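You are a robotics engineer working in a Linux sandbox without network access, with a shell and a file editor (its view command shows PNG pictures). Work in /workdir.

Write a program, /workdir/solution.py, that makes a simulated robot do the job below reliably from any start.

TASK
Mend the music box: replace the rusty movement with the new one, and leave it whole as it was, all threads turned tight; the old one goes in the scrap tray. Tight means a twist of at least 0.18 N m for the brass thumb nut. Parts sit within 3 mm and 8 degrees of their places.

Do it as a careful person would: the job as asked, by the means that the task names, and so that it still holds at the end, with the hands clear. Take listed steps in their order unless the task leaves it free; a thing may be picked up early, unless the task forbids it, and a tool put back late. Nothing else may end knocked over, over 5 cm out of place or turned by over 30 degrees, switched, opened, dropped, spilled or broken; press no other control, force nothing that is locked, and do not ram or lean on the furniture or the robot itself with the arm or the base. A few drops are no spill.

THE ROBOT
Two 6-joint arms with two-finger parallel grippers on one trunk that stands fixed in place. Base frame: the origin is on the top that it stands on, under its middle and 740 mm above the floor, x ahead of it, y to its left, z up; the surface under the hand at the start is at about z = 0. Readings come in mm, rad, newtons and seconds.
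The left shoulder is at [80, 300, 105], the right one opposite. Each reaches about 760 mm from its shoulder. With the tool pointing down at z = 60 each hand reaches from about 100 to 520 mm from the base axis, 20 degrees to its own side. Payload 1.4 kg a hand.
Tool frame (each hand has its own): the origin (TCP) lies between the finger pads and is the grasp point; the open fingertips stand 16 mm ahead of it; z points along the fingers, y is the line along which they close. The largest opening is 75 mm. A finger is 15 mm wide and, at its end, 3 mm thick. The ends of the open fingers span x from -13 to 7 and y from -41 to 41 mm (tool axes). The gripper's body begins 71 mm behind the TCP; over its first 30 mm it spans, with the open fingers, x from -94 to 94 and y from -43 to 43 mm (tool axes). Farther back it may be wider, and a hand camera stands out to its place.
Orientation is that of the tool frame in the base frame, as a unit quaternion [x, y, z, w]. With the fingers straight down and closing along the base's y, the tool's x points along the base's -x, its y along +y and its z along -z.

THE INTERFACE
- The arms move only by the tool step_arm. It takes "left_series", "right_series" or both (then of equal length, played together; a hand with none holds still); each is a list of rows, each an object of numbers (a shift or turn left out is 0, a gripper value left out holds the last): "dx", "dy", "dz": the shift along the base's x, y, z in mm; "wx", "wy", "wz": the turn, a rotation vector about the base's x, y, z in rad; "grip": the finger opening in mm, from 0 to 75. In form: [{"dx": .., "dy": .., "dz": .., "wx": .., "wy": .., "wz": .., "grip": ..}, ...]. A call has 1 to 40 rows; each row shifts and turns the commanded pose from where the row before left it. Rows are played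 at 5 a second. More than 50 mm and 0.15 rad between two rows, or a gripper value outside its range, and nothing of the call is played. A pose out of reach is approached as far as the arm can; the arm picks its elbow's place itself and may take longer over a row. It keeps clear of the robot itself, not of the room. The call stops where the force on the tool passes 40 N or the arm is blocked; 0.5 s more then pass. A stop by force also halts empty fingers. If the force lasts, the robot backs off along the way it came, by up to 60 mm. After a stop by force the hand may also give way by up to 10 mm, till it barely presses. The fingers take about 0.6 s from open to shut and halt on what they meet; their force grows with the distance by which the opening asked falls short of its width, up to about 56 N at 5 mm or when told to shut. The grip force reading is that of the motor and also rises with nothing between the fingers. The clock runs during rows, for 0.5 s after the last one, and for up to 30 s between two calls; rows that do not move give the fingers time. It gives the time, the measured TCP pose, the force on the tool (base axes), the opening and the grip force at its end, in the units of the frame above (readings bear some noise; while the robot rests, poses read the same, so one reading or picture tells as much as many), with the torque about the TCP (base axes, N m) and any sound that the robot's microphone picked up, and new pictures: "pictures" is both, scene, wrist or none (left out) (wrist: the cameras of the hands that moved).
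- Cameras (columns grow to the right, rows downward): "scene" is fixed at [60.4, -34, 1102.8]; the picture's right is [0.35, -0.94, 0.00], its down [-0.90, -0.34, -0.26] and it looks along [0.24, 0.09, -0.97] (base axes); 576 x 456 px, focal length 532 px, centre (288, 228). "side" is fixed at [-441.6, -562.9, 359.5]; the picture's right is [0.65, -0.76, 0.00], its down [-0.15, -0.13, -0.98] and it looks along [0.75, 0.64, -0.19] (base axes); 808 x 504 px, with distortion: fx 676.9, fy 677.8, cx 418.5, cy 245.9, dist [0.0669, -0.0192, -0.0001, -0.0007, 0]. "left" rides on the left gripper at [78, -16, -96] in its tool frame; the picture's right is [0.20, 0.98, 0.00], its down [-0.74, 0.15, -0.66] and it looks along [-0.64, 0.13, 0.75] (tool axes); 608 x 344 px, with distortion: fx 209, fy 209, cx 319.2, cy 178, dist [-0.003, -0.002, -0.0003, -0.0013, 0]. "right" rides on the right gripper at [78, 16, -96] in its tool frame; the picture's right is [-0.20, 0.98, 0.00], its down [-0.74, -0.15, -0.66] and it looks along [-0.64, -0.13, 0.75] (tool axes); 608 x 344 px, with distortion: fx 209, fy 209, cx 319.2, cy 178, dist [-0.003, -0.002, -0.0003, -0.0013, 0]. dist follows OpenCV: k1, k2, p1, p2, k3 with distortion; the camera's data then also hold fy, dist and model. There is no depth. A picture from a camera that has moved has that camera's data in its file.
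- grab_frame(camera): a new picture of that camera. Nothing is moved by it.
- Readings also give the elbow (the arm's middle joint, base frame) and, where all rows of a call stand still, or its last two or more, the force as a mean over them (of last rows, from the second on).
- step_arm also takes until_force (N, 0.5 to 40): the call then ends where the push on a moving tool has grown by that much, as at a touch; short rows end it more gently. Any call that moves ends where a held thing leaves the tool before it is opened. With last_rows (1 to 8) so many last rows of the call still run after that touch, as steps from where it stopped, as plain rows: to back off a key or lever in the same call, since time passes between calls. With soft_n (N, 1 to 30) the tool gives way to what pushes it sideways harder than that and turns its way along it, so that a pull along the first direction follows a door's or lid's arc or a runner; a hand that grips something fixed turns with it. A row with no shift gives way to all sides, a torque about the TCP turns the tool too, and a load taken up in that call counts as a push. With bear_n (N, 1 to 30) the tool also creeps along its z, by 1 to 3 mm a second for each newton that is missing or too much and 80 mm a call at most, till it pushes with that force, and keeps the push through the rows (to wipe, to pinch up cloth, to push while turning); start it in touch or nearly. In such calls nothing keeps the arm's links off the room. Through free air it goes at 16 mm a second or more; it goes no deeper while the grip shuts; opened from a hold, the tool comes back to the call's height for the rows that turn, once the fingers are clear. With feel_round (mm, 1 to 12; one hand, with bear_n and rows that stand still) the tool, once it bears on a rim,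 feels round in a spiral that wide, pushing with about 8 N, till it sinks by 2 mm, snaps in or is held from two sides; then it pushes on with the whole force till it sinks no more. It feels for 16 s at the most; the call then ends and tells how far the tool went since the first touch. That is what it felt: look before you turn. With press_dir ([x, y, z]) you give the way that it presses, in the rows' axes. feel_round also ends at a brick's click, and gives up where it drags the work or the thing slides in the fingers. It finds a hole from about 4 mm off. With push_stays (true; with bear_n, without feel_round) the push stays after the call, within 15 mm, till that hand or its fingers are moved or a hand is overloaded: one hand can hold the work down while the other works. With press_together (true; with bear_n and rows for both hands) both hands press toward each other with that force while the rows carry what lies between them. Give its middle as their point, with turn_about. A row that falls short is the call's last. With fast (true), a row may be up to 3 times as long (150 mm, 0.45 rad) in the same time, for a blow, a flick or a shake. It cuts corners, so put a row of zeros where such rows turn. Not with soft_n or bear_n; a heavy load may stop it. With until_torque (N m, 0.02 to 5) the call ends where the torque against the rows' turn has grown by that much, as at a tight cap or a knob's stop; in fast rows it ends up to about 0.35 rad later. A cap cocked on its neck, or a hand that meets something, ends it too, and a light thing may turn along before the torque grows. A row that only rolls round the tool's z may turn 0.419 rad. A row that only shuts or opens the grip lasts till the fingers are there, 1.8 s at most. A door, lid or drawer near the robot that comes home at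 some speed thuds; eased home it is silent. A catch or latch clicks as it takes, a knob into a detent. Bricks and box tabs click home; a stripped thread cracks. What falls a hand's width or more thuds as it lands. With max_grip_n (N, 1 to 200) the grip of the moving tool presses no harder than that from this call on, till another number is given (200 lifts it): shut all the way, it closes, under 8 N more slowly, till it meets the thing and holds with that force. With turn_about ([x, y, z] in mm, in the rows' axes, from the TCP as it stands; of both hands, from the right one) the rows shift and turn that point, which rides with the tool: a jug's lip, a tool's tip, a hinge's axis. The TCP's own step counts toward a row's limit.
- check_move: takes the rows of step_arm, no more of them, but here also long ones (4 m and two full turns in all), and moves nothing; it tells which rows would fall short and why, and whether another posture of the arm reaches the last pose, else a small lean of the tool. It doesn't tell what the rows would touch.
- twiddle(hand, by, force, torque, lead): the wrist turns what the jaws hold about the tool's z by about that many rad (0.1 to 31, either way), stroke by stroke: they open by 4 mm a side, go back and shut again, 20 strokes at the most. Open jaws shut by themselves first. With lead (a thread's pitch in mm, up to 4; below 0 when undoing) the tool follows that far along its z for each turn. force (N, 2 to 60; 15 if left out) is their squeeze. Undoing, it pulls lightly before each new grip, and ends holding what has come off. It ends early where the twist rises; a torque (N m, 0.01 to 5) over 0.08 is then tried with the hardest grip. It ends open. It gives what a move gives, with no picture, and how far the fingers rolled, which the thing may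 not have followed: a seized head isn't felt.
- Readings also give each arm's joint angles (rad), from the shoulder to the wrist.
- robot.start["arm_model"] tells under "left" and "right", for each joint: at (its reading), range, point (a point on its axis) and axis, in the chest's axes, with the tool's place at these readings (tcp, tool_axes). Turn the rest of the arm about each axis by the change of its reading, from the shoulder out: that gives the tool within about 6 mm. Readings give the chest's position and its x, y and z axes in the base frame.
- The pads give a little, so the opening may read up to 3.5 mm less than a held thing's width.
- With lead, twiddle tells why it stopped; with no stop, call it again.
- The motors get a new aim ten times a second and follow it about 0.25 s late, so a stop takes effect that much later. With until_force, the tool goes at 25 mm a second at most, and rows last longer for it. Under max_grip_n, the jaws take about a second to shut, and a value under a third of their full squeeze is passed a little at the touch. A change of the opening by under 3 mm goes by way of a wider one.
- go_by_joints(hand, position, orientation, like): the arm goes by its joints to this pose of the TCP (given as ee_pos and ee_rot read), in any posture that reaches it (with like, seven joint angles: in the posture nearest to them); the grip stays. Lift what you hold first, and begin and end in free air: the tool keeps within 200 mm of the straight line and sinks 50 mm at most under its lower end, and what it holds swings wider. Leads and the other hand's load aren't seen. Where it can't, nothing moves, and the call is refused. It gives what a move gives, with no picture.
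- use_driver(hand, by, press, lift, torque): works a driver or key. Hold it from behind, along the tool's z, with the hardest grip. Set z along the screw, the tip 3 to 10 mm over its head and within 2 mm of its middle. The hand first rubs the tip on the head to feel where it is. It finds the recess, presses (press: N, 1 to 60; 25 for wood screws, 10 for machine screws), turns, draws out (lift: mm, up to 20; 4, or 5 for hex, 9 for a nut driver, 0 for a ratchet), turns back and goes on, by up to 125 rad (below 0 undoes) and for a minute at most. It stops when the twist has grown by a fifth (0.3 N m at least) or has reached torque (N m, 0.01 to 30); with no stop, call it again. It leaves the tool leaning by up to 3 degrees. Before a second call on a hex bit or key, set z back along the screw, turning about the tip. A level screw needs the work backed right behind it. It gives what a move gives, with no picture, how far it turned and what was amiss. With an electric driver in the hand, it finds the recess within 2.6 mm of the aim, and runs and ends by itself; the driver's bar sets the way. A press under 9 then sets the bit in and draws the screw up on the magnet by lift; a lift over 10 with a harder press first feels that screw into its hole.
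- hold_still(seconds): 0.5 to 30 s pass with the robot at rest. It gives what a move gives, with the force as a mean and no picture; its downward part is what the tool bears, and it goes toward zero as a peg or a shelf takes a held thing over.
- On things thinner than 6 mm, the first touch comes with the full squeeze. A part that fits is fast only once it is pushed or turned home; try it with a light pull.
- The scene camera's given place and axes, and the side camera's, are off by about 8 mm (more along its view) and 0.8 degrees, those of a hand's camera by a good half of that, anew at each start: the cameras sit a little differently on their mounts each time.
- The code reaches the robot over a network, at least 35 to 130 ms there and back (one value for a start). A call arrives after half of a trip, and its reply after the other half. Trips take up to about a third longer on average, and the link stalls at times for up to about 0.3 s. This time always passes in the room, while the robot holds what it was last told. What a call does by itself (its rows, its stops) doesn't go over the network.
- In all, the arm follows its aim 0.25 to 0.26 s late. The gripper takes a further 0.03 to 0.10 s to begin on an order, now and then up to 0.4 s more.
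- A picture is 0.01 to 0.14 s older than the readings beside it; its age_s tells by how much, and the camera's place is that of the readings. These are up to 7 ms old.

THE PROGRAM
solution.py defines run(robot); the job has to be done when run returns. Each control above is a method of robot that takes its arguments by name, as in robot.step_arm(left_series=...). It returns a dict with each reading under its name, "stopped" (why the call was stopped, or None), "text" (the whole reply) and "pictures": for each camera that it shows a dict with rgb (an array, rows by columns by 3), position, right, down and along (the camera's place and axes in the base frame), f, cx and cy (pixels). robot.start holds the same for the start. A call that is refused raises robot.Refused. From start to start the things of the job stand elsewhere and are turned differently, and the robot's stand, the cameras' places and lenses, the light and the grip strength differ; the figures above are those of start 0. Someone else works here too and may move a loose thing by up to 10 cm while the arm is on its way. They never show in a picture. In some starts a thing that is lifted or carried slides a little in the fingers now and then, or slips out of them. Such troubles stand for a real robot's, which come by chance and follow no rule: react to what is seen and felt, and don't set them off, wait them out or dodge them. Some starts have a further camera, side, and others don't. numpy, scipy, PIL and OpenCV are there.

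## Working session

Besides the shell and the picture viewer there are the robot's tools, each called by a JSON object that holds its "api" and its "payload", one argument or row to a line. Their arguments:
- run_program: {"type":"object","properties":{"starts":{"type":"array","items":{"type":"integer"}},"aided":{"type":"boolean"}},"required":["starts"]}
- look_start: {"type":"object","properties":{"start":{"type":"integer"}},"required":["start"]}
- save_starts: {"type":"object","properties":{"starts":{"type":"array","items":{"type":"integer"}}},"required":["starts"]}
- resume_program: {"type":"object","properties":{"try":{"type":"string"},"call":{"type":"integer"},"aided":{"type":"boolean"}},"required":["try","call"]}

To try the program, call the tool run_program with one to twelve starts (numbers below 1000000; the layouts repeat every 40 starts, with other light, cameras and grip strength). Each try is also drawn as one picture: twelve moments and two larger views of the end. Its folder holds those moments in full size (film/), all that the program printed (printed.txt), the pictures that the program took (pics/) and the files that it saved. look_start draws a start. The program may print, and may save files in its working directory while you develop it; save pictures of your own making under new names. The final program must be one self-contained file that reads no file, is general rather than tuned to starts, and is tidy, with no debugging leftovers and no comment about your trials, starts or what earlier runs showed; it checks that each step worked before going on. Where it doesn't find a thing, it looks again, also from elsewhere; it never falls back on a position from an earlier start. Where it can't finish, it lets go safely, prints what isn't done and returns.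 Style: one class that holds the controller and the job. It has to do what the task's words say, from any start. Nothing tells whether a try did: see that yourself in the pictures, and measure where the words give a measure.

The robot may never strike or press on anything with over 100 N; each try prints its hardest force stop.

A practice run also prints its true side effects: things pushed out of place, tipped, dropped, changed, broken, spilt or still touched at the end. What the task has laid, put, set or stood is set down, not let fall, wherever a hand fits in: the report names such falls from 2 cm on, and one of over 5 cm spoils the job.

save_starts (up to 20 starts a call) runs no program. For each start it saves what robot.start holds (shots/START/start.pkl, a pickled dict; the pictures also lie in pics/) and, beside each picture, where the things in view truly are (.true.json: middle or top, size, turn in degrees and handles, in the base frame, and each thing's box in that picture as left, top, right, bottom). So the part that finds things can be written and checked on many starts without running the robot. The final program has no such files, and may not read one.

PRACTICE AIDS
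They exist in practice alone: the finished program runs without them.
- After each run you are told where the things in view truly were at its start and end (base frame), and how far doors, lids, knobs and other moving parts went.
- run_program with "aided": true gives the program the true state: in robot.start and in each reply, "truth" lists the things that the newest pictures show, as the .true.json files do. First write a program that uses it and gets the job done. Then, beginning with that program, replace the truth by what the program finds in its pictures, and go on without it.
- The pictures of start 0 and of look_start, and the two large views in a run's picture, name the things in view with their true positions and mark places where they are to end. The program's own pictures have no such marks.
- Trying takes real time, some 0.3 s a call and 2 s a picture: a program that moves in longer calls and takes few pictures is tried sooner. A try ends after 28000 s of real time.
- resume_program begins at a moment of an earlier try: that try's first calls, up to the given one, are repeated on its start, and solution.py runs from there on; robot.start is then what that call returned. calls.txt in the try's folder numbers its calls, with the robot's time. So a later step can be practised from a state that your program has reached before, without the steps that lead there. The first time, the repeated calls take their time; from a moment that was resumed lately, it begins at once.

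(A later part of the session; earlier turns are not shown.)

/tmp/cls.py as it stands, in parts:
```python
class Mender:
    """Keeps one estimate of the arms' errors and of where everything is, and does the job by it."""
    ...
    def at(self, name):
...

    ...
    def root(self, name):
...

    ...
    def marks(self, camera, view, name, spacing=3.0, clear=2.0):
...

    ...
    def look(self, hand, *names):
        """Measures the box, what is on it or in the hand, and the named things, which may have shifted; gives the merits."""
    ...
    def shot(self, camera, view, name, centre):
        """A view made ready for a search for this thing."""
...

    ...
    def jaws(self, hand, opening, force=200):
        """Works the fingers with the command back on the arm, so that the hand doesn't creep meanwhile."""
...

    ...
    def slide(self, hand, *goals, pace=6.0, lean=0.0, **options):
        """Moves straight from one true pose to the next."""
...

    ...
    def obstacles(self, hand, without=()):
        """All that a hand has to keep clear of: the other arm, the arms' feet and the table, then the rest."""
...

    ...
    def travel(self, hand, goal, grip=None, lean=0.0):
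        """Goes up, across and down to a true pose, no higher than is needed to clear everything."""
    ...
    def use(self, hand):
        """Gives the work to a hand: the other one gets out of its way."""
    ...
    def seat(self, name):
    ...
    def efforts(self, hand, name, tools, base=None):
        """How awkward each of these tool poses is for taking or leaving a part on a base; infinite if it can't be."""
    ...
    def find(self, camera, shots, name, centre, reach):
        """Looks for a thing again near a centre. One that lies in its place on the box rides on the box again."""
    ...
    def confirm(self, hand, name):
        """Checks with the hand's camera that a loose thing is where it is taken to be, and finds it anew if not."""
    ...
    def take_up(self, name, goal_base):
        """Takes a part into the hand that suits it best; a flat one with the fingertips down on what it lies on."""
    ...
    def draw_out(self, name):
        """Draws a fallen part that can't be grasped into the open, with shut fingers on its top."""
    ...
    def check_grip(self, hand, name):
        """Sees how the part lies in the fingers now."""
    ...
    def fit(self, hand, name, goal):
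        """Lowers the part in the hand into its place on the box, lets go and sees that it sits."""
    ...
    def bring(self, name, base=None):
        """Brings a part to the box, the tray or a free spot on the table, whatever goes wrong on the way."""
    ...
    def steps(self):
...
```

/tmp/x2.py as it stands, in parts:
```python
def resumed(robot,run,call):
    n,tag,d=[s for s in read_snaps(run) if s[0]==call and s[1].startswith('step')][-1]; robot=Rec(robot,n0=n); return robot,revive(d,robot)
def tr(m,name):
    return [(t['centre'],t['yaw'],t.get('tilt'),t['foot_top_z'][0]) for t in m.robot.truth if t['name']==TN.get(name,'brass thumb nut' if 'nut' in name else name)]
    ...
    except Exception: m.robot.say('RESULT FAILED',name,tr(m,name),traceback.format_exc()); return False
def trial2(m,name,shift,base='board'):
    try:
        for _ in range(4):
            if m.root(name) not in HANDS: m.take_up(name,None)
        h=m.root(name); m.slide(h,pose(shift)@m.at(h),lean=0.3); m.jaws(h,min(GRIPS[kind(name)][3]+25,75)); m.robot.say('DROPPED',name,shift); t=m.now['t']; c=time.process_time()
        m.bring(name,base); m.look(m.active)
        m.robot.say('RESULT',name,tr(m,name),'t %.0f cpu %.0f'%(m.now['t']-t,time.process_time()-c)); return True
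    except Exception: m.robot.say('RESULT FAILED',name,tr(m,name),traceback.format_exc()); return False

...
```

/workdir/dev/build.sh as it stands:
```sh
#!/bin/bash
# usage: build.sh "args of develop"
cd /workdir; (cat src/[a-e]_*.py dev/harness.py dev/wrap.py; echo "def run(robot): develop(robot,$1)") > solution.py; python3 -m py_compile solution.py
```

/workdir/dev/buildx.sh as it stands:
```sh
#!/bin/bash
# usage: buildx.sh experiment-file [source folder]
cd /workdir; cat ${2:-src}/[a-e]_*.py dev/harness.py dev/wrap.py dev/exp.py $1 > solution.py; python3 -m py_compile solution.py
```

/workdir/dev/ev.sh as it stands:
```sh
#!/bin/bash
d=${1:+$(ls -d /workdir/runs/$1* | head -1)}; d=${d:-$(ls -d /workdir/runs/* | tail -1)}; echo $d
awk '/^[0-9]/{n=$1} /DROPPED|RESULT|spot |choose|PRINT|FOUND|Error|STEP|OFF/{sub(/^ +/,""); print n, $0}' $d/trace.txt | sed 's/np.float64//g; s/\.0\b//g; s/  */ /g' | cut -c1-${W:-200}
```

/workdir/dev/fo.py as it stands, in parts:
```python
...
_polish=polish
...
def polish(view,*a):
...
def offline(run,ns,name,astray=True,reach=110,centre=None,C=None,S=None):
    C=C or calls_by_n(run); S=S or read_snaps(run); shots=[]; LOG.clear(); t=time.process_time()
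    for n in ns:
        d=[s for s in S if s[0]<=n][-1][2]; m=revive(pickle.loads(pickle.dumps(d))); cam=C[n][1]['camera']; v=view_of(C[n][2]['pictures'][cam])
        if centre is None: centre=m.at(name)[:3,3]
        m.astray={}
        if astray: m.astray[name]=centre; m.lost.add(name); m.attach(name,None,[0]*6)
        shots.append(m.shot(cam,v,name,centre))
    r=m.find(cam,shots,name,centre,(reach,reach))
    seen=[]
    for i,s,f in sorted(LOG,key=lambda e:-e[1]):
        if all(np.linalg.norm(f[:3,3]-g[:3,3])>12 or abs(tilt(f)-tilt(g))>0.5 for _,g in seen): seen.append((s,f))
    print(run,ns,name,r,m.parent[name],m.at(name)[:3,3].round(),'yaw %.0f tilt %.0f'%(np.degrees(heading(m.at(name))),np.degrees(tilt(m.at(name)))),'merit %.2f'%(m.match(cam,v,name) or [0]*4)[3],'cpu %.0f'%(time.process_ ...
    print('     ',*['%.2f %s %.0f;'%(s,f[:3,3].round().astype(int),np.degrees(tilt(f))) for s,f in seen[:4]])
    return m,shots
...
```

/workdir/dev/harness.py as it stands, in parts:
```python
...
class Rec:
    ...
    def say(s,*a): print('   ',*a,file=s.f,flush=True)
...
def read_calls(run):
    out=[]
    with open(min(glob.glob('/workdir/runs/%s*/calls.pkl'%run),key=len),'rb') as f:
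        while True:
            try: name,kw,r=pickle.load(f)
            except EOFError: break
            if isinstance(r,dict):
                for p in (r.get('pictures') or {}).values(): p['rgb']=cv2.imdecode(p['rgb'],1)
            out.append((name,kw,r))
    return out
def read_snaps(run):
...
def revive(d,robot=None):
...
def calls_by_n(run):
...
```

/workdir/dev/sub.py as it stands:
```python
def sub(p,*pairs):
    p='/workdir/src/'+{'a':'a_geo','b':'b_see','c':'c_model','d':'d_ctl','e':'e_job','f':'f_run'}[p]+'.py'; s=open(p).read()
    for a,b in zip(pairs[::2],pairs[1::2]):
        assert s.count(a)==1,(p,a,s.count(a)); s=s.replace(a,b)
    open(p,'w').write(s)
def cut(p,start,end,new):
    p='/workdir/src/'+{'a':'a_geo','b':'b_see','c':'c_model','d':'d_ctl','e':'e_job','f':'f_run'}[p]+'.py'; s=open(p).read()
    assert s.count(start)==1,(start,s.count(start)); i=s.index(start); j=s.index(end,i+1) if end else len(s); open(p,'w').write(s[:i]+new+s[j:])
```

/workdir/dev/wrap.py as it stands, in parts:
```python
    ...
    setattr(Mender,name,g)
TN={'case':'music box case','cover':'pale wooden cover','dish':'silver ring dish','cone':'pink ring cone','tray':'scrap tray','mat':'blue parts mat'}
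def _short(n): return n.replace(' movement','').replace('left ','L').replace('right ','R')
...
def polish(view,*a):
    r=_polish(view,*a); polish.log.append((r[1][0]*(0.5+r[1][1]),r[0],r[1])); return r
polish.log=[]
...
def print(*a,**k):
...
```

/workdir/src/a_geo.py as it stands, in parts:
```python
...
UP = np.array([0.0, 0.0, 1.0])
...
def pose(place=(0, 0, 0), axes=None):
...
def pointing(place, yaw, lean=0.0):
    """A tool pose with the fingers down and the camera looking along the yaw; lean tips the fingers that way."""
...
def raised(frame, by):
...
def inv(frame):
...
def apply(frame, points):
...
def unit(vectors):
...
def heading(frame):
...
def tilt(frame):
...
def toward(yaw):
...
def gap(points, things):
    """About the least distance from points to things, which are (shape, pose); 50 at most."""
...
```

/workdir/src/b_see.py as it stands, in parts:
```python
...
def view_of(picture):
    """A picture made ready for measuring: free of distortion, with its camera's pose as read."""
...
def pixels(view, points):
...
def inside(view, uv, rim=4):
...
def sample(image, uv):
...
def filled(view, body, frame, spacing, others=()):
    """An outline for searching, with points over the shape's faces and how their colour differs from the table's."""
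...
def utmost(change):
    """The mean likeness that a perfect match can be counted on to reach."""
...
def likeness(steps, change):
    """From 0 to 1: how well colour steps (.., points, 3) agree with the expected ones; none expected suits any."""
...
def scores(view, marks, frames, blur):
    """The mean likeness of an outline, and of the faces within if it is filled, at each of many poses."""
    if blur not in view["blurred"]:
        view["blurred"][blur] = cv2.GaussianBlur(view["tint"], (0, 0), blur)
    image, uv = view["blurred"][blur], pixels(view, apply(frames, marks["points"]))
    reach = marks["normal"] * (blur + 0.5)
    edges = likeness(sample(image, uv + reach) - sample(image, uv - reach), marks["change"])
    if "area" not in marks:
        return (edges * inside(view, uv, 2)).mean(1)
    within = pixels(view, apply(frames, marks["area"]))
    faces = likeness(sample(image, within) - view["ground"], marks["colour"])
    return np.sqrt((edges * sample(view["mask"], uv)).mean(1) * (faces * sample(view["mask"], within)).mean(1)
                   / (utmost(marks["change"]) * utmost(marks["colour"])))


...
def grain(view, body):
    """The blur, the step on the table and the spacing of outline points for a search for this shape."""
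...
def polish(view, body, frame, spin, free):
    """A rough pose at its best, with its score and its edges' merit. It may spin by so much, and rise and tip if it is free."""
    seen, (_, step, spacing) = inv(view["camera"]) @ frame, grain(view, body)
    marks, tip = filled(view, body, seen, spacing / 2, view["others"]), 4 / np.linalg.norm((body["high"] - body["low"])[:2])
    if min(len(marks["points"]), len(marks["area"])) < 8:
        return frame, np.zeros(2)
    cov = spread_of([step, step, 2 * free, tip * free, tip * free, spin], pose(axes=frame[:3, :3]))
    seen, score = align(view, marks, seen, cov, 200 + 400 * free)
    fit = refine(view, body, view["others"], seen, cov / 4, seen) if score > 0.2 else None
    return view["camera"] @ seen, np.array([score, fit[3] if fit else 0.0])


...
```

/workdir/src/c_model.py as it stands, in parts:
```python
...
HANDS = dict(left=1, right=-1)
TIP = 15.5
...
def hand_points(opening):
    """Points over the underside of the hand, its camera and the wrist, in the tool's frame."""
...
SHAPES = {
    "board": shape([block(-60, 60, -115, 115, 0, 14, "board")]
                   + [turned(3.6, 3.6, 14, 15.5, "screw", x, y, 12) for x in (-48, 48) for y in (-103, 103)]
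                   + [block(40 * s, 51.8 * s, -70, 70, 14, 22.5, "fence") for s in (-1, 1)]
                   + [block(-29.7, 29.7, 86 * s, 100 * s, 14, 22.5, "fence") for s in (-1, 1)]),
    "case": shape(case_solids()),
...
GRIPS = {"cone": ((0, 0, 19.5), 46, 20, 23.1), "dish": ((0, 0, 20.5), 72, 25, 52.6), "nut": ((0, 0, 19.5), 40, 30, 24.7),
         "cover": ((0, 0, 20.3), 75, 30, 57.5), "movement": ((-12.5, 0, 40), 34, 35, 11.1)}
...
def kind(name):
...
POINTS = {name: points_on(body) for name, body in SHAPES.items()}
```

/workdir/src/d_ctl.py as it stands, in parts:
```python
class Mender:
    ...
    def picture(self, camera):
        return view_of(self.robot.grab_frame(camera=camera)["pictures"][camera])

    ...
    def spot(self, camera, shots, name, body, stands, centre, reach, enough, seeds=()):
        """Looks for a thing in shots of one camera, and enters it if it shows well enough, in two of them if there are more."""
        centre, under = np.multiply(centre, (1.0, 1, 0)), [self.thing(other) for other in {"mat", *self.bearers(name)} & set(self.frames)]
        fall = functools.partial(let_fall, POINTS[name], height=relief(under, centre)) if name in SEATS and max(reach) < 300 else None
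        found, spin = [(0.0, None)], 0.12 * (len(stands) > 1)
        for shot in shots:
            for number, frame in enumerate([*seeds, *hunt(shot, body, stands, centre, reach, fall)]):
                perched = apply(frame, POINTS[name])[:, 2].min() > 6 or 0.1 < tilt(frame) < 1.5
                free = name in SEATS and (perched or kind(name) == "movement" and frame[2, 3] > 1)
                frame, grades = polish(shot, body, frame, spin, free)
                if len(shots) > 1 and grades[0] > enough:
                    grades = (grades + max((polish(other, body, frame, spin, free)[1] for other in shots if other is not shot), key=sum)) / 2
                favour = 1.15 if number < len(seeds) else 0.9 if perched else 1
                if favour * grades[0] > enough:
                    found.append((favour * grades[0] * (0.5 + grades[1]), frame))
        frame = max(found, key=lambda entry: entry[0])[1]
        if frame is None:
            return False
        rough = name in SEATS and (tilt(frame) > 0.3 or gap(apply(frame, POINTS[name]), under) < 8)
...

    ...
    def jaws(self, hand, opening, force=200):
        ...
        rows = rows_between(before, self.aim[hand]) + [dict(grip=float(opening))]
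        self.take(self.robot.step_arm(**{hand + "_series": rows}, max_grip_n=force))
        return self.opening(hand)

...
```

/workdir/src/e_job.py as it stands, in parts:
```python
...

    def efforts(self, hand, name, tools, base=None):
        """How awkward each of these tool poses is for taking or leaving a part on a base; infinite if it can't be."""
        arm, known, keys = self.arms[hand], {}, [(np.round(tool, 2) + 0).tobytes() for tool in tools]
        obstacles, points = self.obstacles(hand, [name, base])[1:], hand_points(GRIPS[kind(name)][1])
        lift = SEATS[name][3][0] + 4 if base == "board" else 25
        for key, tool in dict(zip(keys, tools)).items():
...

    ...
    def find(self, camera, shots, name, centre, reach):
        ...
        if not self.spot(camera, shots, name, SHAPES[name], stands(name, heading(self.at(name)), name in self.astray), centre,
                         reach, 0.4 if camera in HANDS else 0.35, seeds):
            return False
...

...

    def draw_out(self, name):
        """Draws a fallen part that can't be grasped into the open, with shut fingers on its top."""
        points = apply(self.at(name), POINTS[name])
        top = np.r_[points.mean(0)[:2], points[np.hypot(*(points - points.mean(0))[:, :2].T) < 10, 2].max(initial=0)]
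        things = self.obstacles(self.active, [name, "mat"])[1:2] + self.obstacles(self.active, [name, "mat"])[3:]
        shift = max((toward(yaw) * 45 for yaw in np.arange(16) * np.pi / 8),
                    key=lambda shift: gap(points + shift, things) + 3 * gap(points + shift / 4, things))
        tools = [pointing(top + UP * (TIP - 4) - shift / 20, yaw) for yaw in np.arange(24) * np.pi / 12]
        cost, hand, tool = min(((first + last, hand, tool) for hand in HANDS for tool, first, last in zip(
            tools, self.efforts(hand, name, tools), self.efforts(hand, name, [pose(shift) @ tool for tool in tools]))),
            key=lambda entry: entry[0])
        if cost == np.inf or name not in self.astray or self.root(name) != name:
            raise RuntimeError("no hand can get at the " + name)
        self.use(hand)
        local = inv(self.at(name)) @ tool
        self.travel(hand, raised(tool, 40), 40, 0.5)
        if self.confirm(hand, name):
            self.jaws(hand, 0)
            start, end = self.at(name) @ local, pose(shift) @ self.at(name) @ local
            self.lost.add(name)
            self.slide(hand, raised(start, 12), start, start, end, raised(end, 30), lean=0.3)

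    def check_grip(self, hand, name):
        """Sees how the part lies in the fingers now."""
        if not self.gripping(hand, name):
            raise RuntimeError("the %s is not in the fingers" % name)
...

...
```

View /workdir/v/a.png

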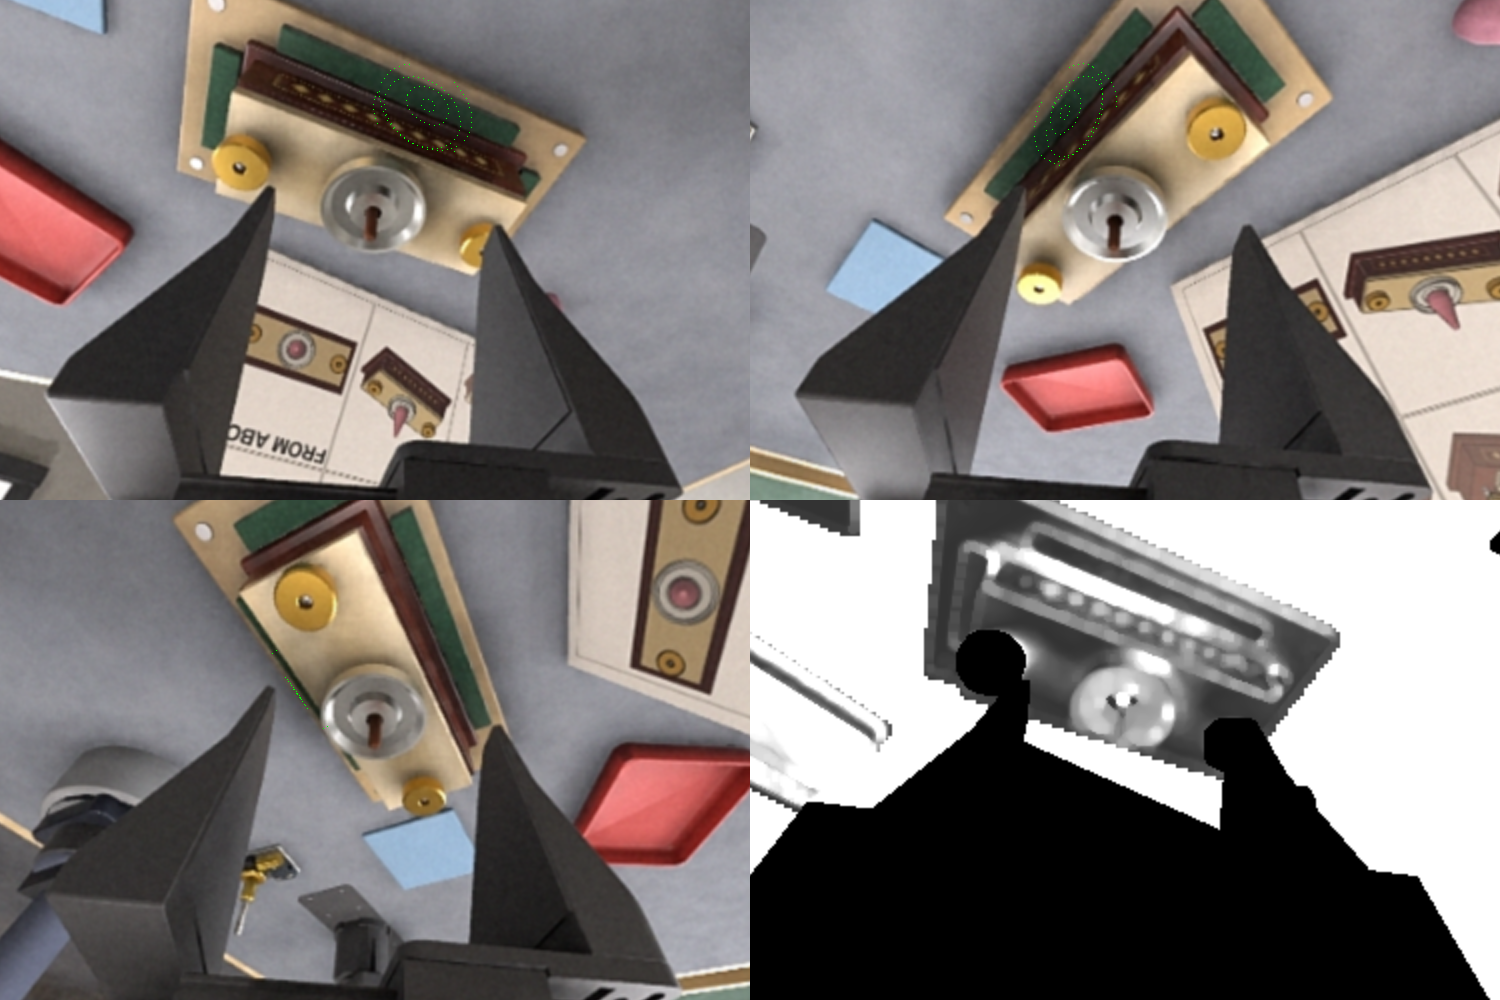

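```bash
cd /workdir; export OMP_NUM_THREADS=1 OPENBLAS_NUM_THREADS=1; cat > /tmp/f.py <<'EOF'
exec(open('/workdir/dev/fo.py').read())
m,shots=offline('033_start50',[120,122,124],'dish',centre=np.array([231,33,110.]))
bad=m.at('dish'); p,seat=m.seat('dish'); good=m.at(p)@seat
def parts(view,body,frame):
    seen=inv(view['camera'])@frame; blur,step,spacing=grain(view,body); marks=filled(view,body,seen,spacing/2,view['others']); full=filled(view,body,seen,spacing/2)
    image=cv2.GaussianBlur(view['tint'],(0,0),1); uv=pixels(view,apply(seen[None],marks['points'])); reach=marks['normal']*1.5
    e=likeness(sample(image,uv+reach)-sample(image,uv-reach),marks['change']); w=pixels(view,apply(seen[None],marks['area'])); st=sample(image,w)-view['ground']
    f=likeness(st,marks['colour'])
    print('  n %d/%d edges %.2f mask %.2f faces %.2f mask %.2f utmost %.2f %.2f'%(len(marks['points']),len(full['points']),e.mean(),sample(view['mask'],uv).mean(),f.mean(),sample(view['mask'],w).mean(),utmost(marks['change']),utmost(marks['colour'])),np.percentile(st[0],[10,50,90],axis=0).T.ravel())
for f in (good,bad):
    for s in shots:
        g,gr=_polish(s,SHAPES['dish'],f,0,True); print(g[:3,3].round(),gr,end=''); parts(s,SHAPES['dish'],g)
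EOF
python3 /tmp/f.py
```

```text
033_start50 [120, 122, 124] dish True None [194.  44.  30.] yaw -91 tilt 62 merit 0.00 cpu 14
      0.75 [194  44  30] 62; 0.69 [195  63  31] 63; 0.56 [206  35  45] 65; 0.44 [204  50  48] 70;
[235.  34.  59.] [0.39 0.27]  n 165/210 edges 0.28 mask 0.72 faces 0.39 mask 0.71 utmost 0.60 0.60 [-0.32 -0.14  0.02  0.02  0.04  0.11  0.09  0.12  0.24]
[233.  32.  63.] [0.44 0.32]  n 202/211 edges 0.30 mask 0.74 faces 0.42 mask 0.75 utmost 0.60 0.60 [-0.26 -0.01  0.18  0.01  0.02  0.12  0.05  0.08  0.22]
[231.  32.  64.] [0.39 0.36]  n 199/211 edges 0.29 mask 0.72 faces 0.35 mask 0.75 utmost 0.60 0.60 [-0.29 -0.07  0.03  0.02  0.03  0.12  0.08  0.1   0.25]
[208.  42.  29.] [0.45 0.17]  n 68/189 edges 0.27 mask 0.78 faces 0.50 mask 0.68 utmost 0.60 0.60 [-0.83 -0.71 -0.33 -0.13  0.24  0.38  0.11  0.31  0.48]
[184.  37.  31.] [0.43 0.09]  n 157/159 edges 0.25 mask 0.69 faces 0.49 mask 0.67 utmost 0.60 0.60 [-0.8  -0.58 -0.29 -0.26  0.01  0.22  0.08  0.15  0.3 ]
[194.  49.  26.] [0.7 0. ]  n 11/61 edges 0.33 mask 0.96 faces 0.49 mask 0.79 utmost 0.60 0.60 [-0.53 -0.28 -0.01 -0.04  0.06  0.11  0.19  0.26  0.29]
```

```bash
cd /workdir; export OMP_NUM_THREADS=1 OPENBLAS_NUM_THREADS=1; python3 - <<'EOF'
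import sys; sys.path.insert(0,'/workdir/dev')
from sub import *
sub('b','''    faces = likeness(sample(image, within) - view["ground"], marks["colour"])
''','''    steps, bare = sample(image, within) - view["ground"], ~marks["colour"][0].any(-1)
    faces = likeness(steps, marks["colour"]) * np.exp(-(steps[..., 1:] ** 2).sum(-1) * bare / 0.09)
''','''    """A rough pose at its best, with its score and its edges' merit. It may spin by so much, and rise and tip if it is free."""''',
'''    """A rough pose at its best, with its score, its edges' merit and the share of it that is in view.
    It may spin by so much, and rise and tip if it is free."""''',
'''        return frame, np.zeros(2)
''','''        return frame, np.zeros(3)
    share = inside(view, pixels(view, apply(seen, marks["points"]))).sum() / len(filled(view, body, seen, spacing / 2)["points"])
''','''np.array([score, fit[3] if fit else 0.0])''','''np.array([score, fit[3] if fit else 0.0, min(share, 1)])''')
cut('d','''                frame, grades = polish(shot, body, frame, spin, free)''','''        frame = max(found''','''                frame, grades = polish(shot, body, frame, spin, free)
                grades = np.array([grades] + [polish(other, body, frame, spin, free)[1] for other in shots
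                                              if other is not shot and grades[0] > enough])
                score, merit = grades[:, 2] @ grades[:, :2] / max(grades[:, 2].sum(), 0.5 * len(shots))
                score *= 1.15 if number < len(seeds) else 0.9 if perched else 1
                if score > enough:
                    found.append((score * (0.3 + merit), frame))
''')
sub('d','''        """Looks for a thing in shots of one camera, and enters it if it shows well enough, in two of them if there are more."""''',
'''        """Looks for a thing in shots of one camera, and enters it if it shows well enough in those that have it in view."""''')
EOF
cat > dev/searches.py <<'EOF'
# replays recorded multi-view searches with the current finder: searches.py k n [run prefixes]
exec(open('/workdir/dev/fo.py').read())
import re
TN={'cover':'pale wooden cover','dish':'silver ring dish','cone':'pink ring cone','tray':'scrap tray'}
k,N=int(sys.argv[1]),int(sys.argv[2]); only=os.environ.get('ONLY'); ev=[]
for pre in sys.argv[3:]:
  for d in sorted(glob.glob('/workdir/runs/%s*'%pre)):
    L=open(d+'/trace.txt').read().split('\n'); last=None
    for i,l in enumerate(L):
        if l.startswith('    FOUND'):
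            name=l.split('FOUND ')[1].split(' on')[0]; ns=[]; j=i-1
            while j>0 and not('max_grip_n' in L[j]):
                if ' grab_frame' in L[j]: ns.insert(0,int(L[j].split()[0]))
                j-=1
            t=L[i-1].split('truth ')[-1]; key=(name,re.sub(r'\d\.0','',t)[:22])
            if 0<len(ns)<=3 and key!=last and (not only or only in name): ev.append((os.path.basename(d),ns,name,eval(t))); last=key
run=None
for run_,ns,name,t in ev[k::N]:
    if run_!=run: run=run_; C=calls_by_n(run); S=read_snaps(run)
    d=[s for s in S if s[0]<=ns[-1]][-1][2]; shots=[]; t0=time.process_time()
    if name not in d.get('astray',{}): continue
    centre=d['astray'][name]
    for n in ns:
        m=revive(pickle.loads(pickle.dumps([s for s in S if s[0]<=n][-1][2]))); cam=C[n][1]['camera']; shots.append(m.shot(cam,view_of(C[n][2]['pictures'][cam]),name,centre))
    G=[]; _max=max
    def max(*a,**k):
        if 'key' in k and isinstance(a[0],list) and a[0][0][1] is None: G[:]=a[0][1:]
        return _max(*a,**k)
    r=m.find(cam,shots,name,centre,(110,110)); max=_max
    case=[x for n in sorted(C) if n<=ns[-1] for x in (C[n][2].get('truth') or []) if x['name']=='music box case'][-1]['centre']; off=(np.array(case)-m.at('case')[:3,3])*(1,1,0)
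    B=SHAPES[name]; mid=lambda f: apply(f,(B['low']+B['high'])/2)+off
    def err(f): return min([np.linalg.norm(mid(f)-x[0])+abs(np.degrees(tilt(f))-x[2])/5 for x in t] or [99])
    good=max([s for s,f in G if err(f)<15] or [0]); bad=max([(s,f) for s,f in G if err(f)>=15] or [(0,np.eye(4))],key=lambda e:e[0])
    print('OK ' if r and err(m.at(name))<15 else 'BAD',run[:3],ns[-1],name,t,'err %.0f good %.2f bad %.2f'%(err(m.at(name)),good,bad[0]),mid(bad[1]).round(),'%.0f'%np.degrees(tilt(bad[1])),'cpu %.0f'%(time.process_time()-t0),flush=True)
EOF
(python3 dev/searches.py 0 2 028 029 030 031 033 > /tmp/s0.txt 2>&1 & python3 dev/searches.py 1 2 028 029 030 031 033 > /tmp/s1.txt 2>&1; wait); cat /tmp/s0.txt /tmp/s1.txt | sed 's/\.0\b//g' | sort -k2,2 -k3,3n | cut -c1-170
```

```text
OK  028 230 cone [([386, 324, 9], -89, 102)] err 6 good 0.77 bad 0.26 [408. 324.  27.] 0 cpu 14
OK  028 257 cone [([328, 478, 28], 70, 0)] err 6 good 0.73 bad 0.26 [348. 489.   8.] 101 cpu 13
OK  028 287 cone [([435, 329, 28], -54, 0)] err 6 good 0.72 bad 0.30 [441. 311.   8.] 101 cpu 13
OK  028 318 left nut [([478, 328, 7], -173, 180), ([231, 176, 7], -103, 0)] err 6 good 0.69 bad 0.57 [482. 327.   7.] 0 cpu 15
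OK  028 350 left nut [([491, 328, 7], 89, 0), ([231, 176, 7], -103, 0)] err 5 good 0.76 bad 0.58 [501. 327.   7.] 180 cpu 16
OK  028 385 left nut [([513, 290, 7], 140, 0), ([231, 176, 7], -103, 0)] err 6 good 0.64 bad 0.43 [519. 287.   7.] 180 cpu 16
OK  029 230 left nut [([480, 335, 7], -52, 180), ([231, 176, 7], -103, 0)] err 4 good 0.70 bad 0.59 [485. 334.   7.] 0 cpu 15
OK  029 253 left nut [([342, 484, 7], -16, 0), ([231, 176, 7], -103, 0)] err 7 good 0.79 bad 0.62 [352. 485.   7.] 180 cpu 15
OK  029 283 left nut [([463, 331, 7], -31, 180), ([231, 176, 7], -103, 0)] err 7 good 0.71 bad 0.55 [468. 331.   7.] 0 cpu 16
OK  029 306 left nut [([343, 487, 7], -9, 0), ([231, 176, 7], -103, 0)] err 7 good 0.76 bad 0.61 [349. 491.   7.] 180 cpu 16
OK  029 336 left nut [([480, 330, 7], -48, 180), ([231, 176, 7], -103, 0)] err 5 good 0.71 bad 0.57 [483. 328.   7.] 0 cpu 15
OK  029 360 left nut [([273, 295, 7], 24, 0), ([231, 176, 7], -103, 0)] err 4 good 0.78 bad 0.62 [278. 299.   7.] 180 cpu 17
OK  029 407 new movement [([438, -373, 37], 93, 0)] err 14 good 0.54 bad 0.53 [ 423. -376.   37.] 0 cpu 59
OK  029 482 new movement [([408, -373, 13], 68, 108)] err 14 good 0.44 bad 0.35 [ 389. -388.    8.] 107 cpu 53
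OK  029 509 new movement [([405, -384, 37], -30, 0)] err 14 good 0.55 bad 0.48 [ 389. -384.   37.] 0 cpu 37
OK  030 30 cone [([240, 30, 103], -57, 0)] err 6 good 0.71 bad 0.48 [230.  27. 114.] 17 cpu 38
OK  030 65 cone [([333, 21, 9], -135, 102)] err 3 good 0.50 bad 0.36 [321.  28.  20.] 115 cpu 33
OK  031 30 cone [([232, 48, 112], -97, 45)] err 13 good 0.46 bad 0.35 [234.  41. 101.] 30 cpu 38
OK  031 169 cone [([389, 290, 9], -45, 102)] err 7 good 0.70 bad 0.23 [370. 283.  27.] 0 cpu 15
OK  031 190 cone [([351, 237, 9], -164, 102)] err 5 good 0.67 bad 0.40 [337. 244.   8.] 101 cpu 15
OK  031 211 cone [([381, 302, 9], -28, 102)] err 7 good 0.74 bad 0.38 [367. 313.   8.] 101 cpu 15
OK  031 231 cone [([368, 267, 9], -89, 102)] err 8 good 0.71 bad 0.32 [355. 286.  27.] 0 cpu 15
OK  031 251 cone [([369, 324, 9], 10, 102)] err 8 good 0.74 bad 0.24 [354. 312.  27.] 0 cpu 15
OK  033 30 cone [([240, 30, 103], -89, 0)] err 2 good 0.70 bad 0.46 [230.  27. 114.] 17 cpu 41
OK  033 66 cone [([236, 53, 102], -83, 2)] err 5 good 0.57 bad 0.39 [236.  41.  98.] 22 cpu 40
OK  033 254 dish [([330, 55, 6], -137, 0)] err 1 good 0.38 bad 0.32 [318.  63.  15.] 22 cpu 14
BAD 029 442 new movement [([406, -552, 37], -17, 0)] err 263 good 0.00 bad 0.00 [ 1.  8. 36.] 0 cpu 60
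BAD 031 122 cone [([375, 207, 9], 174, 102)] err 276 good 0.00 bad 0.00 [ 7. -2. 27.] 0 cpu 33
BAD 033 124 dish [([240, 30, 69], -87, 1)] err 45 good 0.00 bad 0.00 [ 8. -2.  6.] 0 cpu 14
BAD 033 189 dish [([231, 59, 68], -94, 0)] err 50 good 0.00 bad 0.00 [ 8. -2.  6.] 0 cpu 13
```

```bash
cd /workdir; export OMP_NUM_THREADS=1 OPENBLAS_NUM_THREADS=1; python3 - <<'EOF'
import sys; sys.path.insert(0,'/workdir/dev')
from sub import *
sub('e','''                         reach, 0.4 if camera in HANDS else 0.35, seeds):''','''                         reach, 0.28 if name == "dish" else 0.4 if camera in HANDS else 0.35, seeds):''')
s=open('/workdir/dev/searches.py').read().replace("if 0<len(ns)<=3 and key!=last and","if 0<len(ns)<=3 and (key!=last or os.environ.get('ALL')) and"); open('/workdir/dev/searches.py','w').write(s)
EOF
export ONLY=dish ALL=1; (python3 dev/searches.py 0 2 033 > /tmp/s0.txt 2>&1 & python3 dev/searches.py 1 2 033 > /tmp/s1.txt 2>&1; wait); cat /tmp/s0.txt /tmp/s1.txt | sed 's/\.0\b//g' | sort -k2,2 -k3,3n | cut -c1-170
```

```text
OK  033 124 dish [([240, 30, 69], -87, 1)] err 2 good 0.27 bad 0.23 [243.  36.  81.] 9 cpu 21
OK  033 134 dish [([240, 30, 69], -87, 1)] err 2 good 0.28 bad 0.22 [243.  37.  82.] 10 cpu 21
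OK  033 144 dish [([240, 30, 69], -87, 1)] err 4 good 0.27 bad 0.23 [243.  36.  82.] 7 cpu 21
OK  033 189 dish [([231, 59, 68], -94, 0)] err 3 good 0.24 bad 0.17 [227.  55.  79.] 37 cpu 18
OK  033 199 dish [([231, 59, 68], -94, 0)] err 5 good 0.24 bad 0.20 [224.  54.  79.] 7 cpu 18
OK  033 208 dish [([231, 59, 68], -94, 0)] err 5 good 0.23 bad 0.17 [196.  71.  28.] 61 cpu 19
OK  033 254 dish [([330, 55, 6], -137, 0)] err 1 good 0.38 bad 0.32 [318.  63.  15.] 22 cpu 14
OK  033 261 dish [([330, 55, 6], -137, 0)] err 1 good 0.39 bad 0.31 [326.  70.   5.] 0 cpu 15
OK  033 268 dish [([330, 55, 6], -137, 0)] err 1 good 0.38 bad 0.29 [322.  68.   5.] 0 cpu 14
OK  033 275 dish [([330, 55, 6], -137, 0)] err 1 good 0.37 bad 0.29 [326.  70.   5.] 0 cpu 14
OK  033 282 dish [([330, 55, 6], -137, 0)] err 1 good 0.37 bad 0.29 [326.  70.   5.] 0 cpu 15
OK  033 289 dish [([330, 55, 6], -137, 0)] err 1 good 0.38 bad 0.33 [322.  59.  16.] 10 cpu 15
OK  033 296 dish [([330, 55, 6], -137, 0)] err 1 good 0.39 bad 0.25 [325.  55.  14.] 37 cpu 15
OK  033 303 dish [([330, 55, 6], -137, 0)] err 1 good 0.37 bad 0.29 [322.  68.   5.] 0 cpu 15
OK  033 310 dish [([330, 55, 6], -137, 0)] err 1 good 0.36 bad 0.25 [318.  56.  16.] 42 cpu 15
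OK  033 317 dish [([330, 55, 6], -137, 0)] err 1 good 0.38 bad 0.29 [321.  59.  15.] 16 cpu 15
OK  033 324 dish [([330, 55, 6], -137, 0)] err 1 good 0.37 bad 0.29 [322.  69.   5.] 0 cpu 15
OK  033 331 dish [([330, 55, 6], -137, 0)] err 1 good 0.38 bad 0.31 [322.  68.   5.] 0 cpu 15
```

```bash
cd /workdir; head -5 runs/033_start50/calls.txt | cut -c1-150; sed -n '252,257p' runs/033_start50/calls.txt | cut -c1-150; grep -a '^25[2-5] ' runs/033_start50/trace.txt | cut -c1-100; cat dev/exp.py | head -30
```

```text
1 28.5 s step_arm
2 31.8 s step_arm
3 33.3 s step_arm
4 33.4 s grab_frame
5 34.8 s step_arm
252 668.0 s grab_frame
253 671.8 s step_arm
254 671.9 s grab_frame
255 690.5 s step_arm
256 695.9 s step_arm
257 696.0 s grab_frame
252 grab_frame {'camera': 'left'}
253 step_arm {'left_series': 13} t 671.8 [274.4, 67.3, 150.0] F [-1.4, 3.4, -1.2] T [-0.02, 0.0, 0.0
254 grab_frame {'camera': 'left'}
255 step_arm {'left_series': 2, 'max_grip_n': 200} t 690.5 [274.8, 66.6, 150.6] F [1.1, 0.5, -0.3] T

class Break(BaseException): pass
def replayed(robot,run,upto):
    """Replays a try's first calls (the last one a jaws or picture call) and gives the controller as it then was."""
    robot=Rec(robot,replay=run,upto=upto); m=Mender(robot); take=m.take
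    def hooked(r):
        take(r)
        if robot.n==upto: raise Break
        return r
    m.take=hooked
    try:
        for label,step in m.steps(): step()
    except Break: pass
    del m.take
    robot.snap(m,'break')
    return robot,m
def true_of(robot,hand,*words):
    r=robot.grab_frame(camera=hand)
    return [(t['name'].split()[-1],t['centre'][:2],t['yaw'],t.get('tilt'),t['foot_top_z'][0]) for t in r['truth'] if any(w in t['name'] for w in words)]
```

```bash
cd /workdir; python3 - <<'EOF'
import sys; sys.path.insert(0,'/workdir/dev')
from sub import *
sub('e','''    def efforts(self, hand, name, tools, base=None):''','''    def efforts(self, hand, name, tools, base=None, shut=False):''',
'''hand_points(GRIPS[kind(name)][1])
        lift''','''hand_points(0 if shut else GRIPS[kind(name)][1])
        lift''')
cut('e','''    def draw_out(self, name):''','''    def check_grip(''','''    def draw_out(self, name):
        """Draws a fallen part that can't be grasped into the open, with shut fingers on its top."""
        points = apply(self.at(name), POINTS[name])
        top = np.r_[points.mean(0)[:2], points[np.hypot(*(points - points.mean(0))[:, :2].T) < 10, 2].max(initial=0)]
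        things, best = self.obstacles(self.active, [name, "mat"]), (np.inf, None, None, None)
        for shift in [toward(yaw) * length for yaw in np.arange(16) * np.pi / 8 for length in (45, 90)]:
            room = [gap(points + shift * share, things[1:2] + things[3:]) for share in (0, 0.25, 0.5, 1)]
            tools = [pointing(top + UP * (TIP - 4) - unit(shift) * 2, yaw) for yaw in np.arange(12) * np.pi / 6]
            for hand in HANDS if min(room) > min(room[0], 5) - 2 else ():
                costs = np.add(*[self.efforts(hand, name, [pose(by) @ tool for tool in tools], shut=True) for by in (0, shift)])
                best = min(best, (costs.min() - room[-1] / 3, hand, tools[costs.argmin()], shift), key=lambda entry: entry[0])
        _, hand, tool, shift = best
        if hand is None or name not in self.astray or self.root(name) != name:
            raise RuntimeError("no hand can get at the " + name)
        self.use(hand)
        local = inv(self.at(name)) @ tool
        self.travel(hand, raised(tool, 40), 30, 0.5)
        if self.confirm(hand, name):
            self.jaws(hand, 0)
            start, end = self.at(name) @ local, pose(shift) @ self.at(name) @ local
            self.lost.add(name)
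            self.astray[name] = top + shift
            self.slide(hand, raised(start, 12), start, start, end, raised(end, 30), lean=0.3)

''')
s=open('/workdir/dev/dx.py').read().replace("if s[0]==call and s[1].startswith('step')]","if s[0]==call]")
s=s.replace("def tr(m,name):","""class Enough(Exception): pass
_search=Mender.search
def search(m,name):
    search.n+=1
    if search.n>6: raise Enough('too many searches')
    return _search(m,name)
search.n=0; Mender.search=search
def finish(m,name,base):
    t=m.now['t']; c=time.process_time(); search.n=0
    try:
        m.bring(name,base); m.look(m.active)
        m.robot.say('RESULT',name,tr(m,name),'t %.0f cpu %.0f'%(m.now['t']-t,time.process_time()-c)); return True
    except Exception: m.robot.say('RESULT FAILED',name,tr(m,name),traceback.format_exc()); return False
def tr(m,name):""")
i=s.index('def trial2'); s=s[:i]+'''def trial2(m,name,shift,base='board',opening=None):
    search.n=0
    for _ in range(4):
        if m.root(name) not in HANDS: m.search(name) if name in m.lost else m.take_up(name,None)
    h=m.root(name); m.slide(h,pose(shift)@m.at(h),lean=0.3); m.jaws(h,opening or min(GRIPS[kind(name)][3]+25,75)); m.robot.say('DROPPED',name,shift)
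    return finish(m,name,base)
'''
open('/workdir/dev/dx.py','w').write(s)
EOF
cat > /tmp/x.py <<'EOF'

def run(robot):
    robot,m=resumed(robot,'033_start50',254); m.lost.add('dish')
    if not finish(m,'dish','board'): return
    for name,shift in (('dish',(-35,20,15)),('dish',(-20,-15,25))):
        if not trial2(m,name,shift): return
EOF
cat dev/dx.py /tmp/x.py > /tmp/x2.py; dev/buildx.sh /tmp/x2.py
cat > /tmp/f.py <<'EOF'
exec(open('/workdir/dev/fo.py').read())
S=read_snaps('033_start50'); m=revive([s for s in S if s[0]==257][-1][2]); print(m.at('dish')[:3,3],m.at('leaflet')[:3,3])
class Stop(Exception): pass
def tv(h,g,*a): print(h,g[:3,3],heading(g),sys._getframe(1).f_locals['shift'],sys._getframe(1).f_locals['best'][0]); raise Stop
m.travel=tv; m.use=lambda h:0; t=time.time()
try: m.draw_out('dish')
except Stop: print(time.time()-t)
EOF
OMP_NUM_THREADS=1 python3 /tmp/f.py
```

```text
[319.66  53.88  -1.2 ] [473.   162.24   0.  ]
left [319.72  51.84  62.3 ] 1.5707963267948963 [ 0. 90.  0.] 0.8124636873745259
0.2653510570526123
```

{"api": "resume_program", "payload": {
  "try": "033_start50",
  "call": 254,
  "aided": true
}}

```text
start 50: the program ran to its end; ended at 687 s after 7 calls; force stops 0; side effects: none; picture: runs/034_start50/film.png
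truly, at the start (base frame, mm): new movement middle [39.0, -130.0, 37.0], turned -5.0 degrees; pale wooden cover middle [240.0, 30.0, 58.0], turned -90.0 degrees; silver ring dish middle [240.0, 30.0, 70.0], turned -90.0 degrees; pink ring cone middle [240.0, 30.0, 103.0], turned -90.0 degrees; brass thumb nut middle [240.0, 97.0, 69.0], turned -90.0 degrees; brass thumb nut middle [240.0, -37.0, 69.0], turned -90.0 degrees; music scrap top [390.0, -193.0, 4.0], turned -118.0 degrees; scrap tray middle [390.0, -193.0, 11.0], turned -118.0 degrees; leaflet middle [479.0, 164.0, 133.0], turned -100.0 degrees; blue parts mat middle [190.0, -180.0, 3.0], turned -90.0 degrees; music box case middle [240.0, 30.0, 44.0], turned -90.0 degrees
truly, at the end (base frame, mm): new movement middle [39.0, -130.0, 37.0], turned -5.0 degrees; pale wooden cover middle [240.0, 30.0, 58.0], turned -90.0 degrees; silver ring dish middle [330.0, 55.0, 6.0], turned -137.0 degrees; pink ring cone middle [321.0, 220.0, 28.0], turned 6.0 degrees; brass thumb nut middle [240.0, 97.0, 69.0], turned -90.0 degrees; brass thumb nut middle [240.0, -37.0, 69.0], turned -90.0 degrees; rusty movement middle [240.0, 17.0, 59.0], turned -90.0 degrees; music scrap top [390.0, -193.0, 4.0], turned -118.0 degrees; music box case middle [240.0, 30.0, 44.0], turned -90.0 degrees; leaflet middle [479.0, 164.0, 133.0], turned -100.0 degrees; blue parts mat middle [190.0, -180.0, 3.0], turned -90.0 degrees; scrap tray middle [390.0, -193.0, 11.0], turned -118.0 degrees
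```

```bash
cd /workdir; W=170 dev/ev.sh | head -50
```

```text
/workdir/runs/034_start50
261 RESULT FAILED dish [([330, 55, 6], -137, 0, 0)] Traceback (most recent call last):
261 TypeError: not all arguments converted during string formatting
```

```bash
cd /workdir; tail -18 runs/034_start50/trace.txt | cut -c1-200; ls runs | tail -3
```

```text
    if not self.spot(camera, shots, name, SHAPES[name], stands(name, heading(self.at(name)), name in self.astray), centre,
           ~~~~~~~~~^^^^^^^^^^^^^^^^^^^^^^^^^^^^^^^^^^^^^^^^^^^^^^^^^^^^^^^^^^^^^^^^^^^^^^^^^^^^^^^^^^^^^^^^^^^^^^^^^^^^^^
                     reach, 0.28 if name == "dish" else 0.4 if camera in HANDS else 0.35, seeds):
                     ^^^^^^^^^^^^^^^^^^^^^^^^^^^^^^^^^^^^^^^^^^^^^^^^^^^^^^^^^^^^^^^^^^^^^^^^^^^
  File "solution.py", line 1792, in g
    r=f(self,*a,**k); after(self,r,*a,**k); return r
                      ~~~~~^^^^^^^^^^^^^^^
  File "solution.py", line 1806, in <lambda>
    _wrap('spot',lambda m,r,cam,view,name,*a: m.robot.say('spot',cam,name,r,_best(),*([m.at(name)[:3,3].round(),'%.0f tilt %.0f'%(np.degrees(heading(m.at(name))),np.degrees(tilt(m.at(name))))] if r el
                                                                            ~~~~~^^
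  File "solution.py", line 1819, in _best
    return 'top '+' '.join('%.2f,%.2f/%.0f'%(*g,np.degrees(tilt(f))) for s,f,g in sorted(L,key=lambda e:-e[0])[:2])+' cpu %.0f'%time.process_time()
                  ~~~~~~~~^^^^^^^^^^^^^^^^^^^^^^^^^^^^^^^^^^^^^^^^^^^^^^^^^^^^^^^^^^^^^^^^^^^^^^^^^^^^^^^^^^^^^^^^^
  File "solution.py", line 1819, in <genexpr>
    return 'top '+' '.join('%.2f,%.2f/%.0f'%(*g,np.degrees(tilt(f))) for s,f,g in sorted(L,key=lambda e:-e[0])[:2])+' cpu %.0f'%time.process_time()
                           ~~~~~~~~~~~~~~~~^~~~~~~~~~~~~~~~~~~~~~~~~
TypeError: not all arguments converted during string formatting

032_start50
033_start50
034_start50
```

```bash
cd /workdir; sed -i "s|'%.2f,%.2f/%.0f'%(\*g,|'%.2f,%.2f/%.0f'%(*g[:2],|; s|r\[1\]\[0\]\*(0.5+r\[1\]\[1\])|r[1][0]*(0.3+r[1][1])*min(2*r[1][2],1)|" dev/wrap.py; grep -c 'g\[:2\]' dev/wrap.py; cat /tmp/x.py; cat dev/dx.py /tmp/x.py > /tmp/x2.py; dev/buildx.sh /tmp/x2.py
```

```text
1

def run(robot):
    robot,m=resumed(robot,'033_start50',254); m.lost.add('dish')
    if not finish(m,'dish','board'): return
    for name,shift in (('dish',(-35,20,15)),('dish',(-20,-15,25))):
        if not trial2(m,name,shift): return
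```

{"api": "resume_program", "payload": {
  "try": "033_start50",
  "call": 254,
  "aided": true
}}

```text
start 50: the program ran to its end; ended at 1122 s after 176 calls; force stops 0; side effects: none; picture: runs/035_start50/film.png
truly, at the start (base frame, mm): new movement middle [39.0, -130.0, 37.0], turned -5.0 degrees; pale wooden cover middle [240.0, 30.0, 58.0], turned -90.0 degrees; silver ring dish middle [240.0, 30.0, 70.0], turned -90.0 degrees; pink ring cone middle [240.0, 30.0, 103.0], turned -90.0 degrees; brass thumb nut middle [240.0, 97.0, 69.0], turned -90.0 degrees; brass thumb nut middle [240.0, -37.0, 69.0], turned -90.0 degrees; music scrap top [390.0, -193.0, 4.0], turned -118.0 degrees; scrap tray middle [390.0, -193.0, 11.0], turned -118.0 degrees; leaflet middle [479.0, 164.0, 133.0], turned -100.0 degrees; blue parts mat middle [190.0, -180.0, 3.0], turned -90.0 degrees; music box case middle [240.0, 30.0, 44.0], turned -90.0 degrees
truly, at the end (base frame, mm): new movement middle [39.0, -130.0, 37.0], turned -5.0 degrees; pale wooden cover middle [240.0, 30.0, 58.0], turned -90.0 degrees; silver ring dish middle [241.0, 29.0, 70.0], turned -117.0 degrees; pink ring cone middle [321.0, 220.0, 28.0], turned 6.0 degrees; brass thumb nut middle [240.0, 97.0, 69.0], turned -90.0 degrees; brass thumb nut middle [240.0, -37.0, 69.0], turned -90.0 degrees; rusty movement middle [240.0, 17.0, 59.0], turned -90.0 degrees; music scrap top [390.0, -193.0, 4.0], turned -118.0 degrees; music box case middle [240.0, 30.0, 44.0], turned -90.0 degrees; blue parts mat middle [190.0, -180.0, 3.0], turned -90.0 degrees; leaflet middle [486.0, 161.0, 133.0], turned -100.0 degrees; scrap tray middle [390.0, -193.0, 11.0], turned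 -118.0 degrees
```

```bash
cd /workdir; W=170 dev/ev.sh | head -50
```

```text
/workdir/runs/035_start50
261 spot left dish True top 0.65,0.44/0 0.66,0.44/0 cpu 18 [319. 54. -1.] -90 tilt 0 truth [([330, 55, 6], -137, 0)]
261 FOUND dish on None
263 spot left dish True top 0.70,0.41/0 0.70,0.41/0 cpu 22 [321. 55. -1.] -90 tilt 0 truth [([330, 55, 6], -137, 0)]
265 PRINT drawn out dish True
272 spot left dish True top 0.63,0.56/5 0.64,0.49/5 cpu 36 [325. 133. -1.] -90 tilt 0 truth [([335, 132, 6], -137, 0)]
272 FOUND dish on None
274 spot left dish True top 0.64,0.39/0 0.64,0.38/0 cpu 39 [325. 132. -1.] -90 tilt 0 truth [([335, 132, 6], -137, 0)]
276 PRINT drawn out dish True
283 spot left dish True top 0.61,0.55/4 0.62,0.53/5 cpu 54 [326. 94. -1.] -90 tilt 0 truth [([336, 95, 6], -137, 0)]
283 FOUND dish on None
285 spot left dish True top 0.67,0.40/0 0.67,0.40/0 cpu 57 [327. 95. -1.] -90 tilt 0 truth [([336, 95, 6], -137, 0)]
287 PRINT drawn out dish True
294 spot left dish True top 0.61,0.49/1 0.63,0.46/7 cpu 71 [330. 137. 1.] -84 tilt 9 truth [([341, 133, 6], -137, 0)]
294 FOUND dish on None
294 choose dish left yaw 1.15 lean 0.00
296 spot left dish True top 0.67,0.52/2 0.65,0.36/0 cpu 72 [331. 135. 1.] -84 tilt 2 truth [([341, 133, 6], -137, 0)]
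322 RESULT dish [([240, 29, 69], -144, 1, 63)] t 209 cpu 77
322 choose dish left yaw -2.88 lean 0.00
335 DROPPED dish (-35, 20, 15)
342 spot left dish True top 0.77,0.46/27 0.72,0.38/0 cpu 98 [127. 49. -1.] -90 tilt 0 truth [([137, 50, 6], -37, 180)]
342 FOUND dish on None
356 choose dish right yaw 2.37 lean 0.00
358 spot right dish True top 0.64,0.24/0 0.64,0.24/0 cpu 101 [127. 51. -1.] -89 tilt 0 truth [([137, 50, 6], -37, 180)]
385 RESULT dish [([240, 29, 70], -39, 179, 63)] t 112 cpu 28
385 choose dish right yaw -0.78 lean 0.00
398 DROPPED dish (-20, -15, 25)
405 spot right dish True top 0.77,0.57/24 0.75,0.41/0 cpu 131 [134. 18. -1.] -90 tilt 0 truth [([142, 17, 6], -117, 0)]
405 FOUND dish on None
406 choose dish right yaw 2.35 lean 0.00
408 spot right dish True top 0.68,0.34/0 0.68,0.34/0 cpu 132 [132. 18. -1.] -90 tilt 0 truth [([142, 17, 6], -117, 0)]
430 RESULT dish [([241, 29, 70], -117, 0, 63)] t 77 cpu 27
```

```bash
cd /workdir; dev/build.sh ""; cp -r src dev/old/src_036
```

```text
(no output)
```

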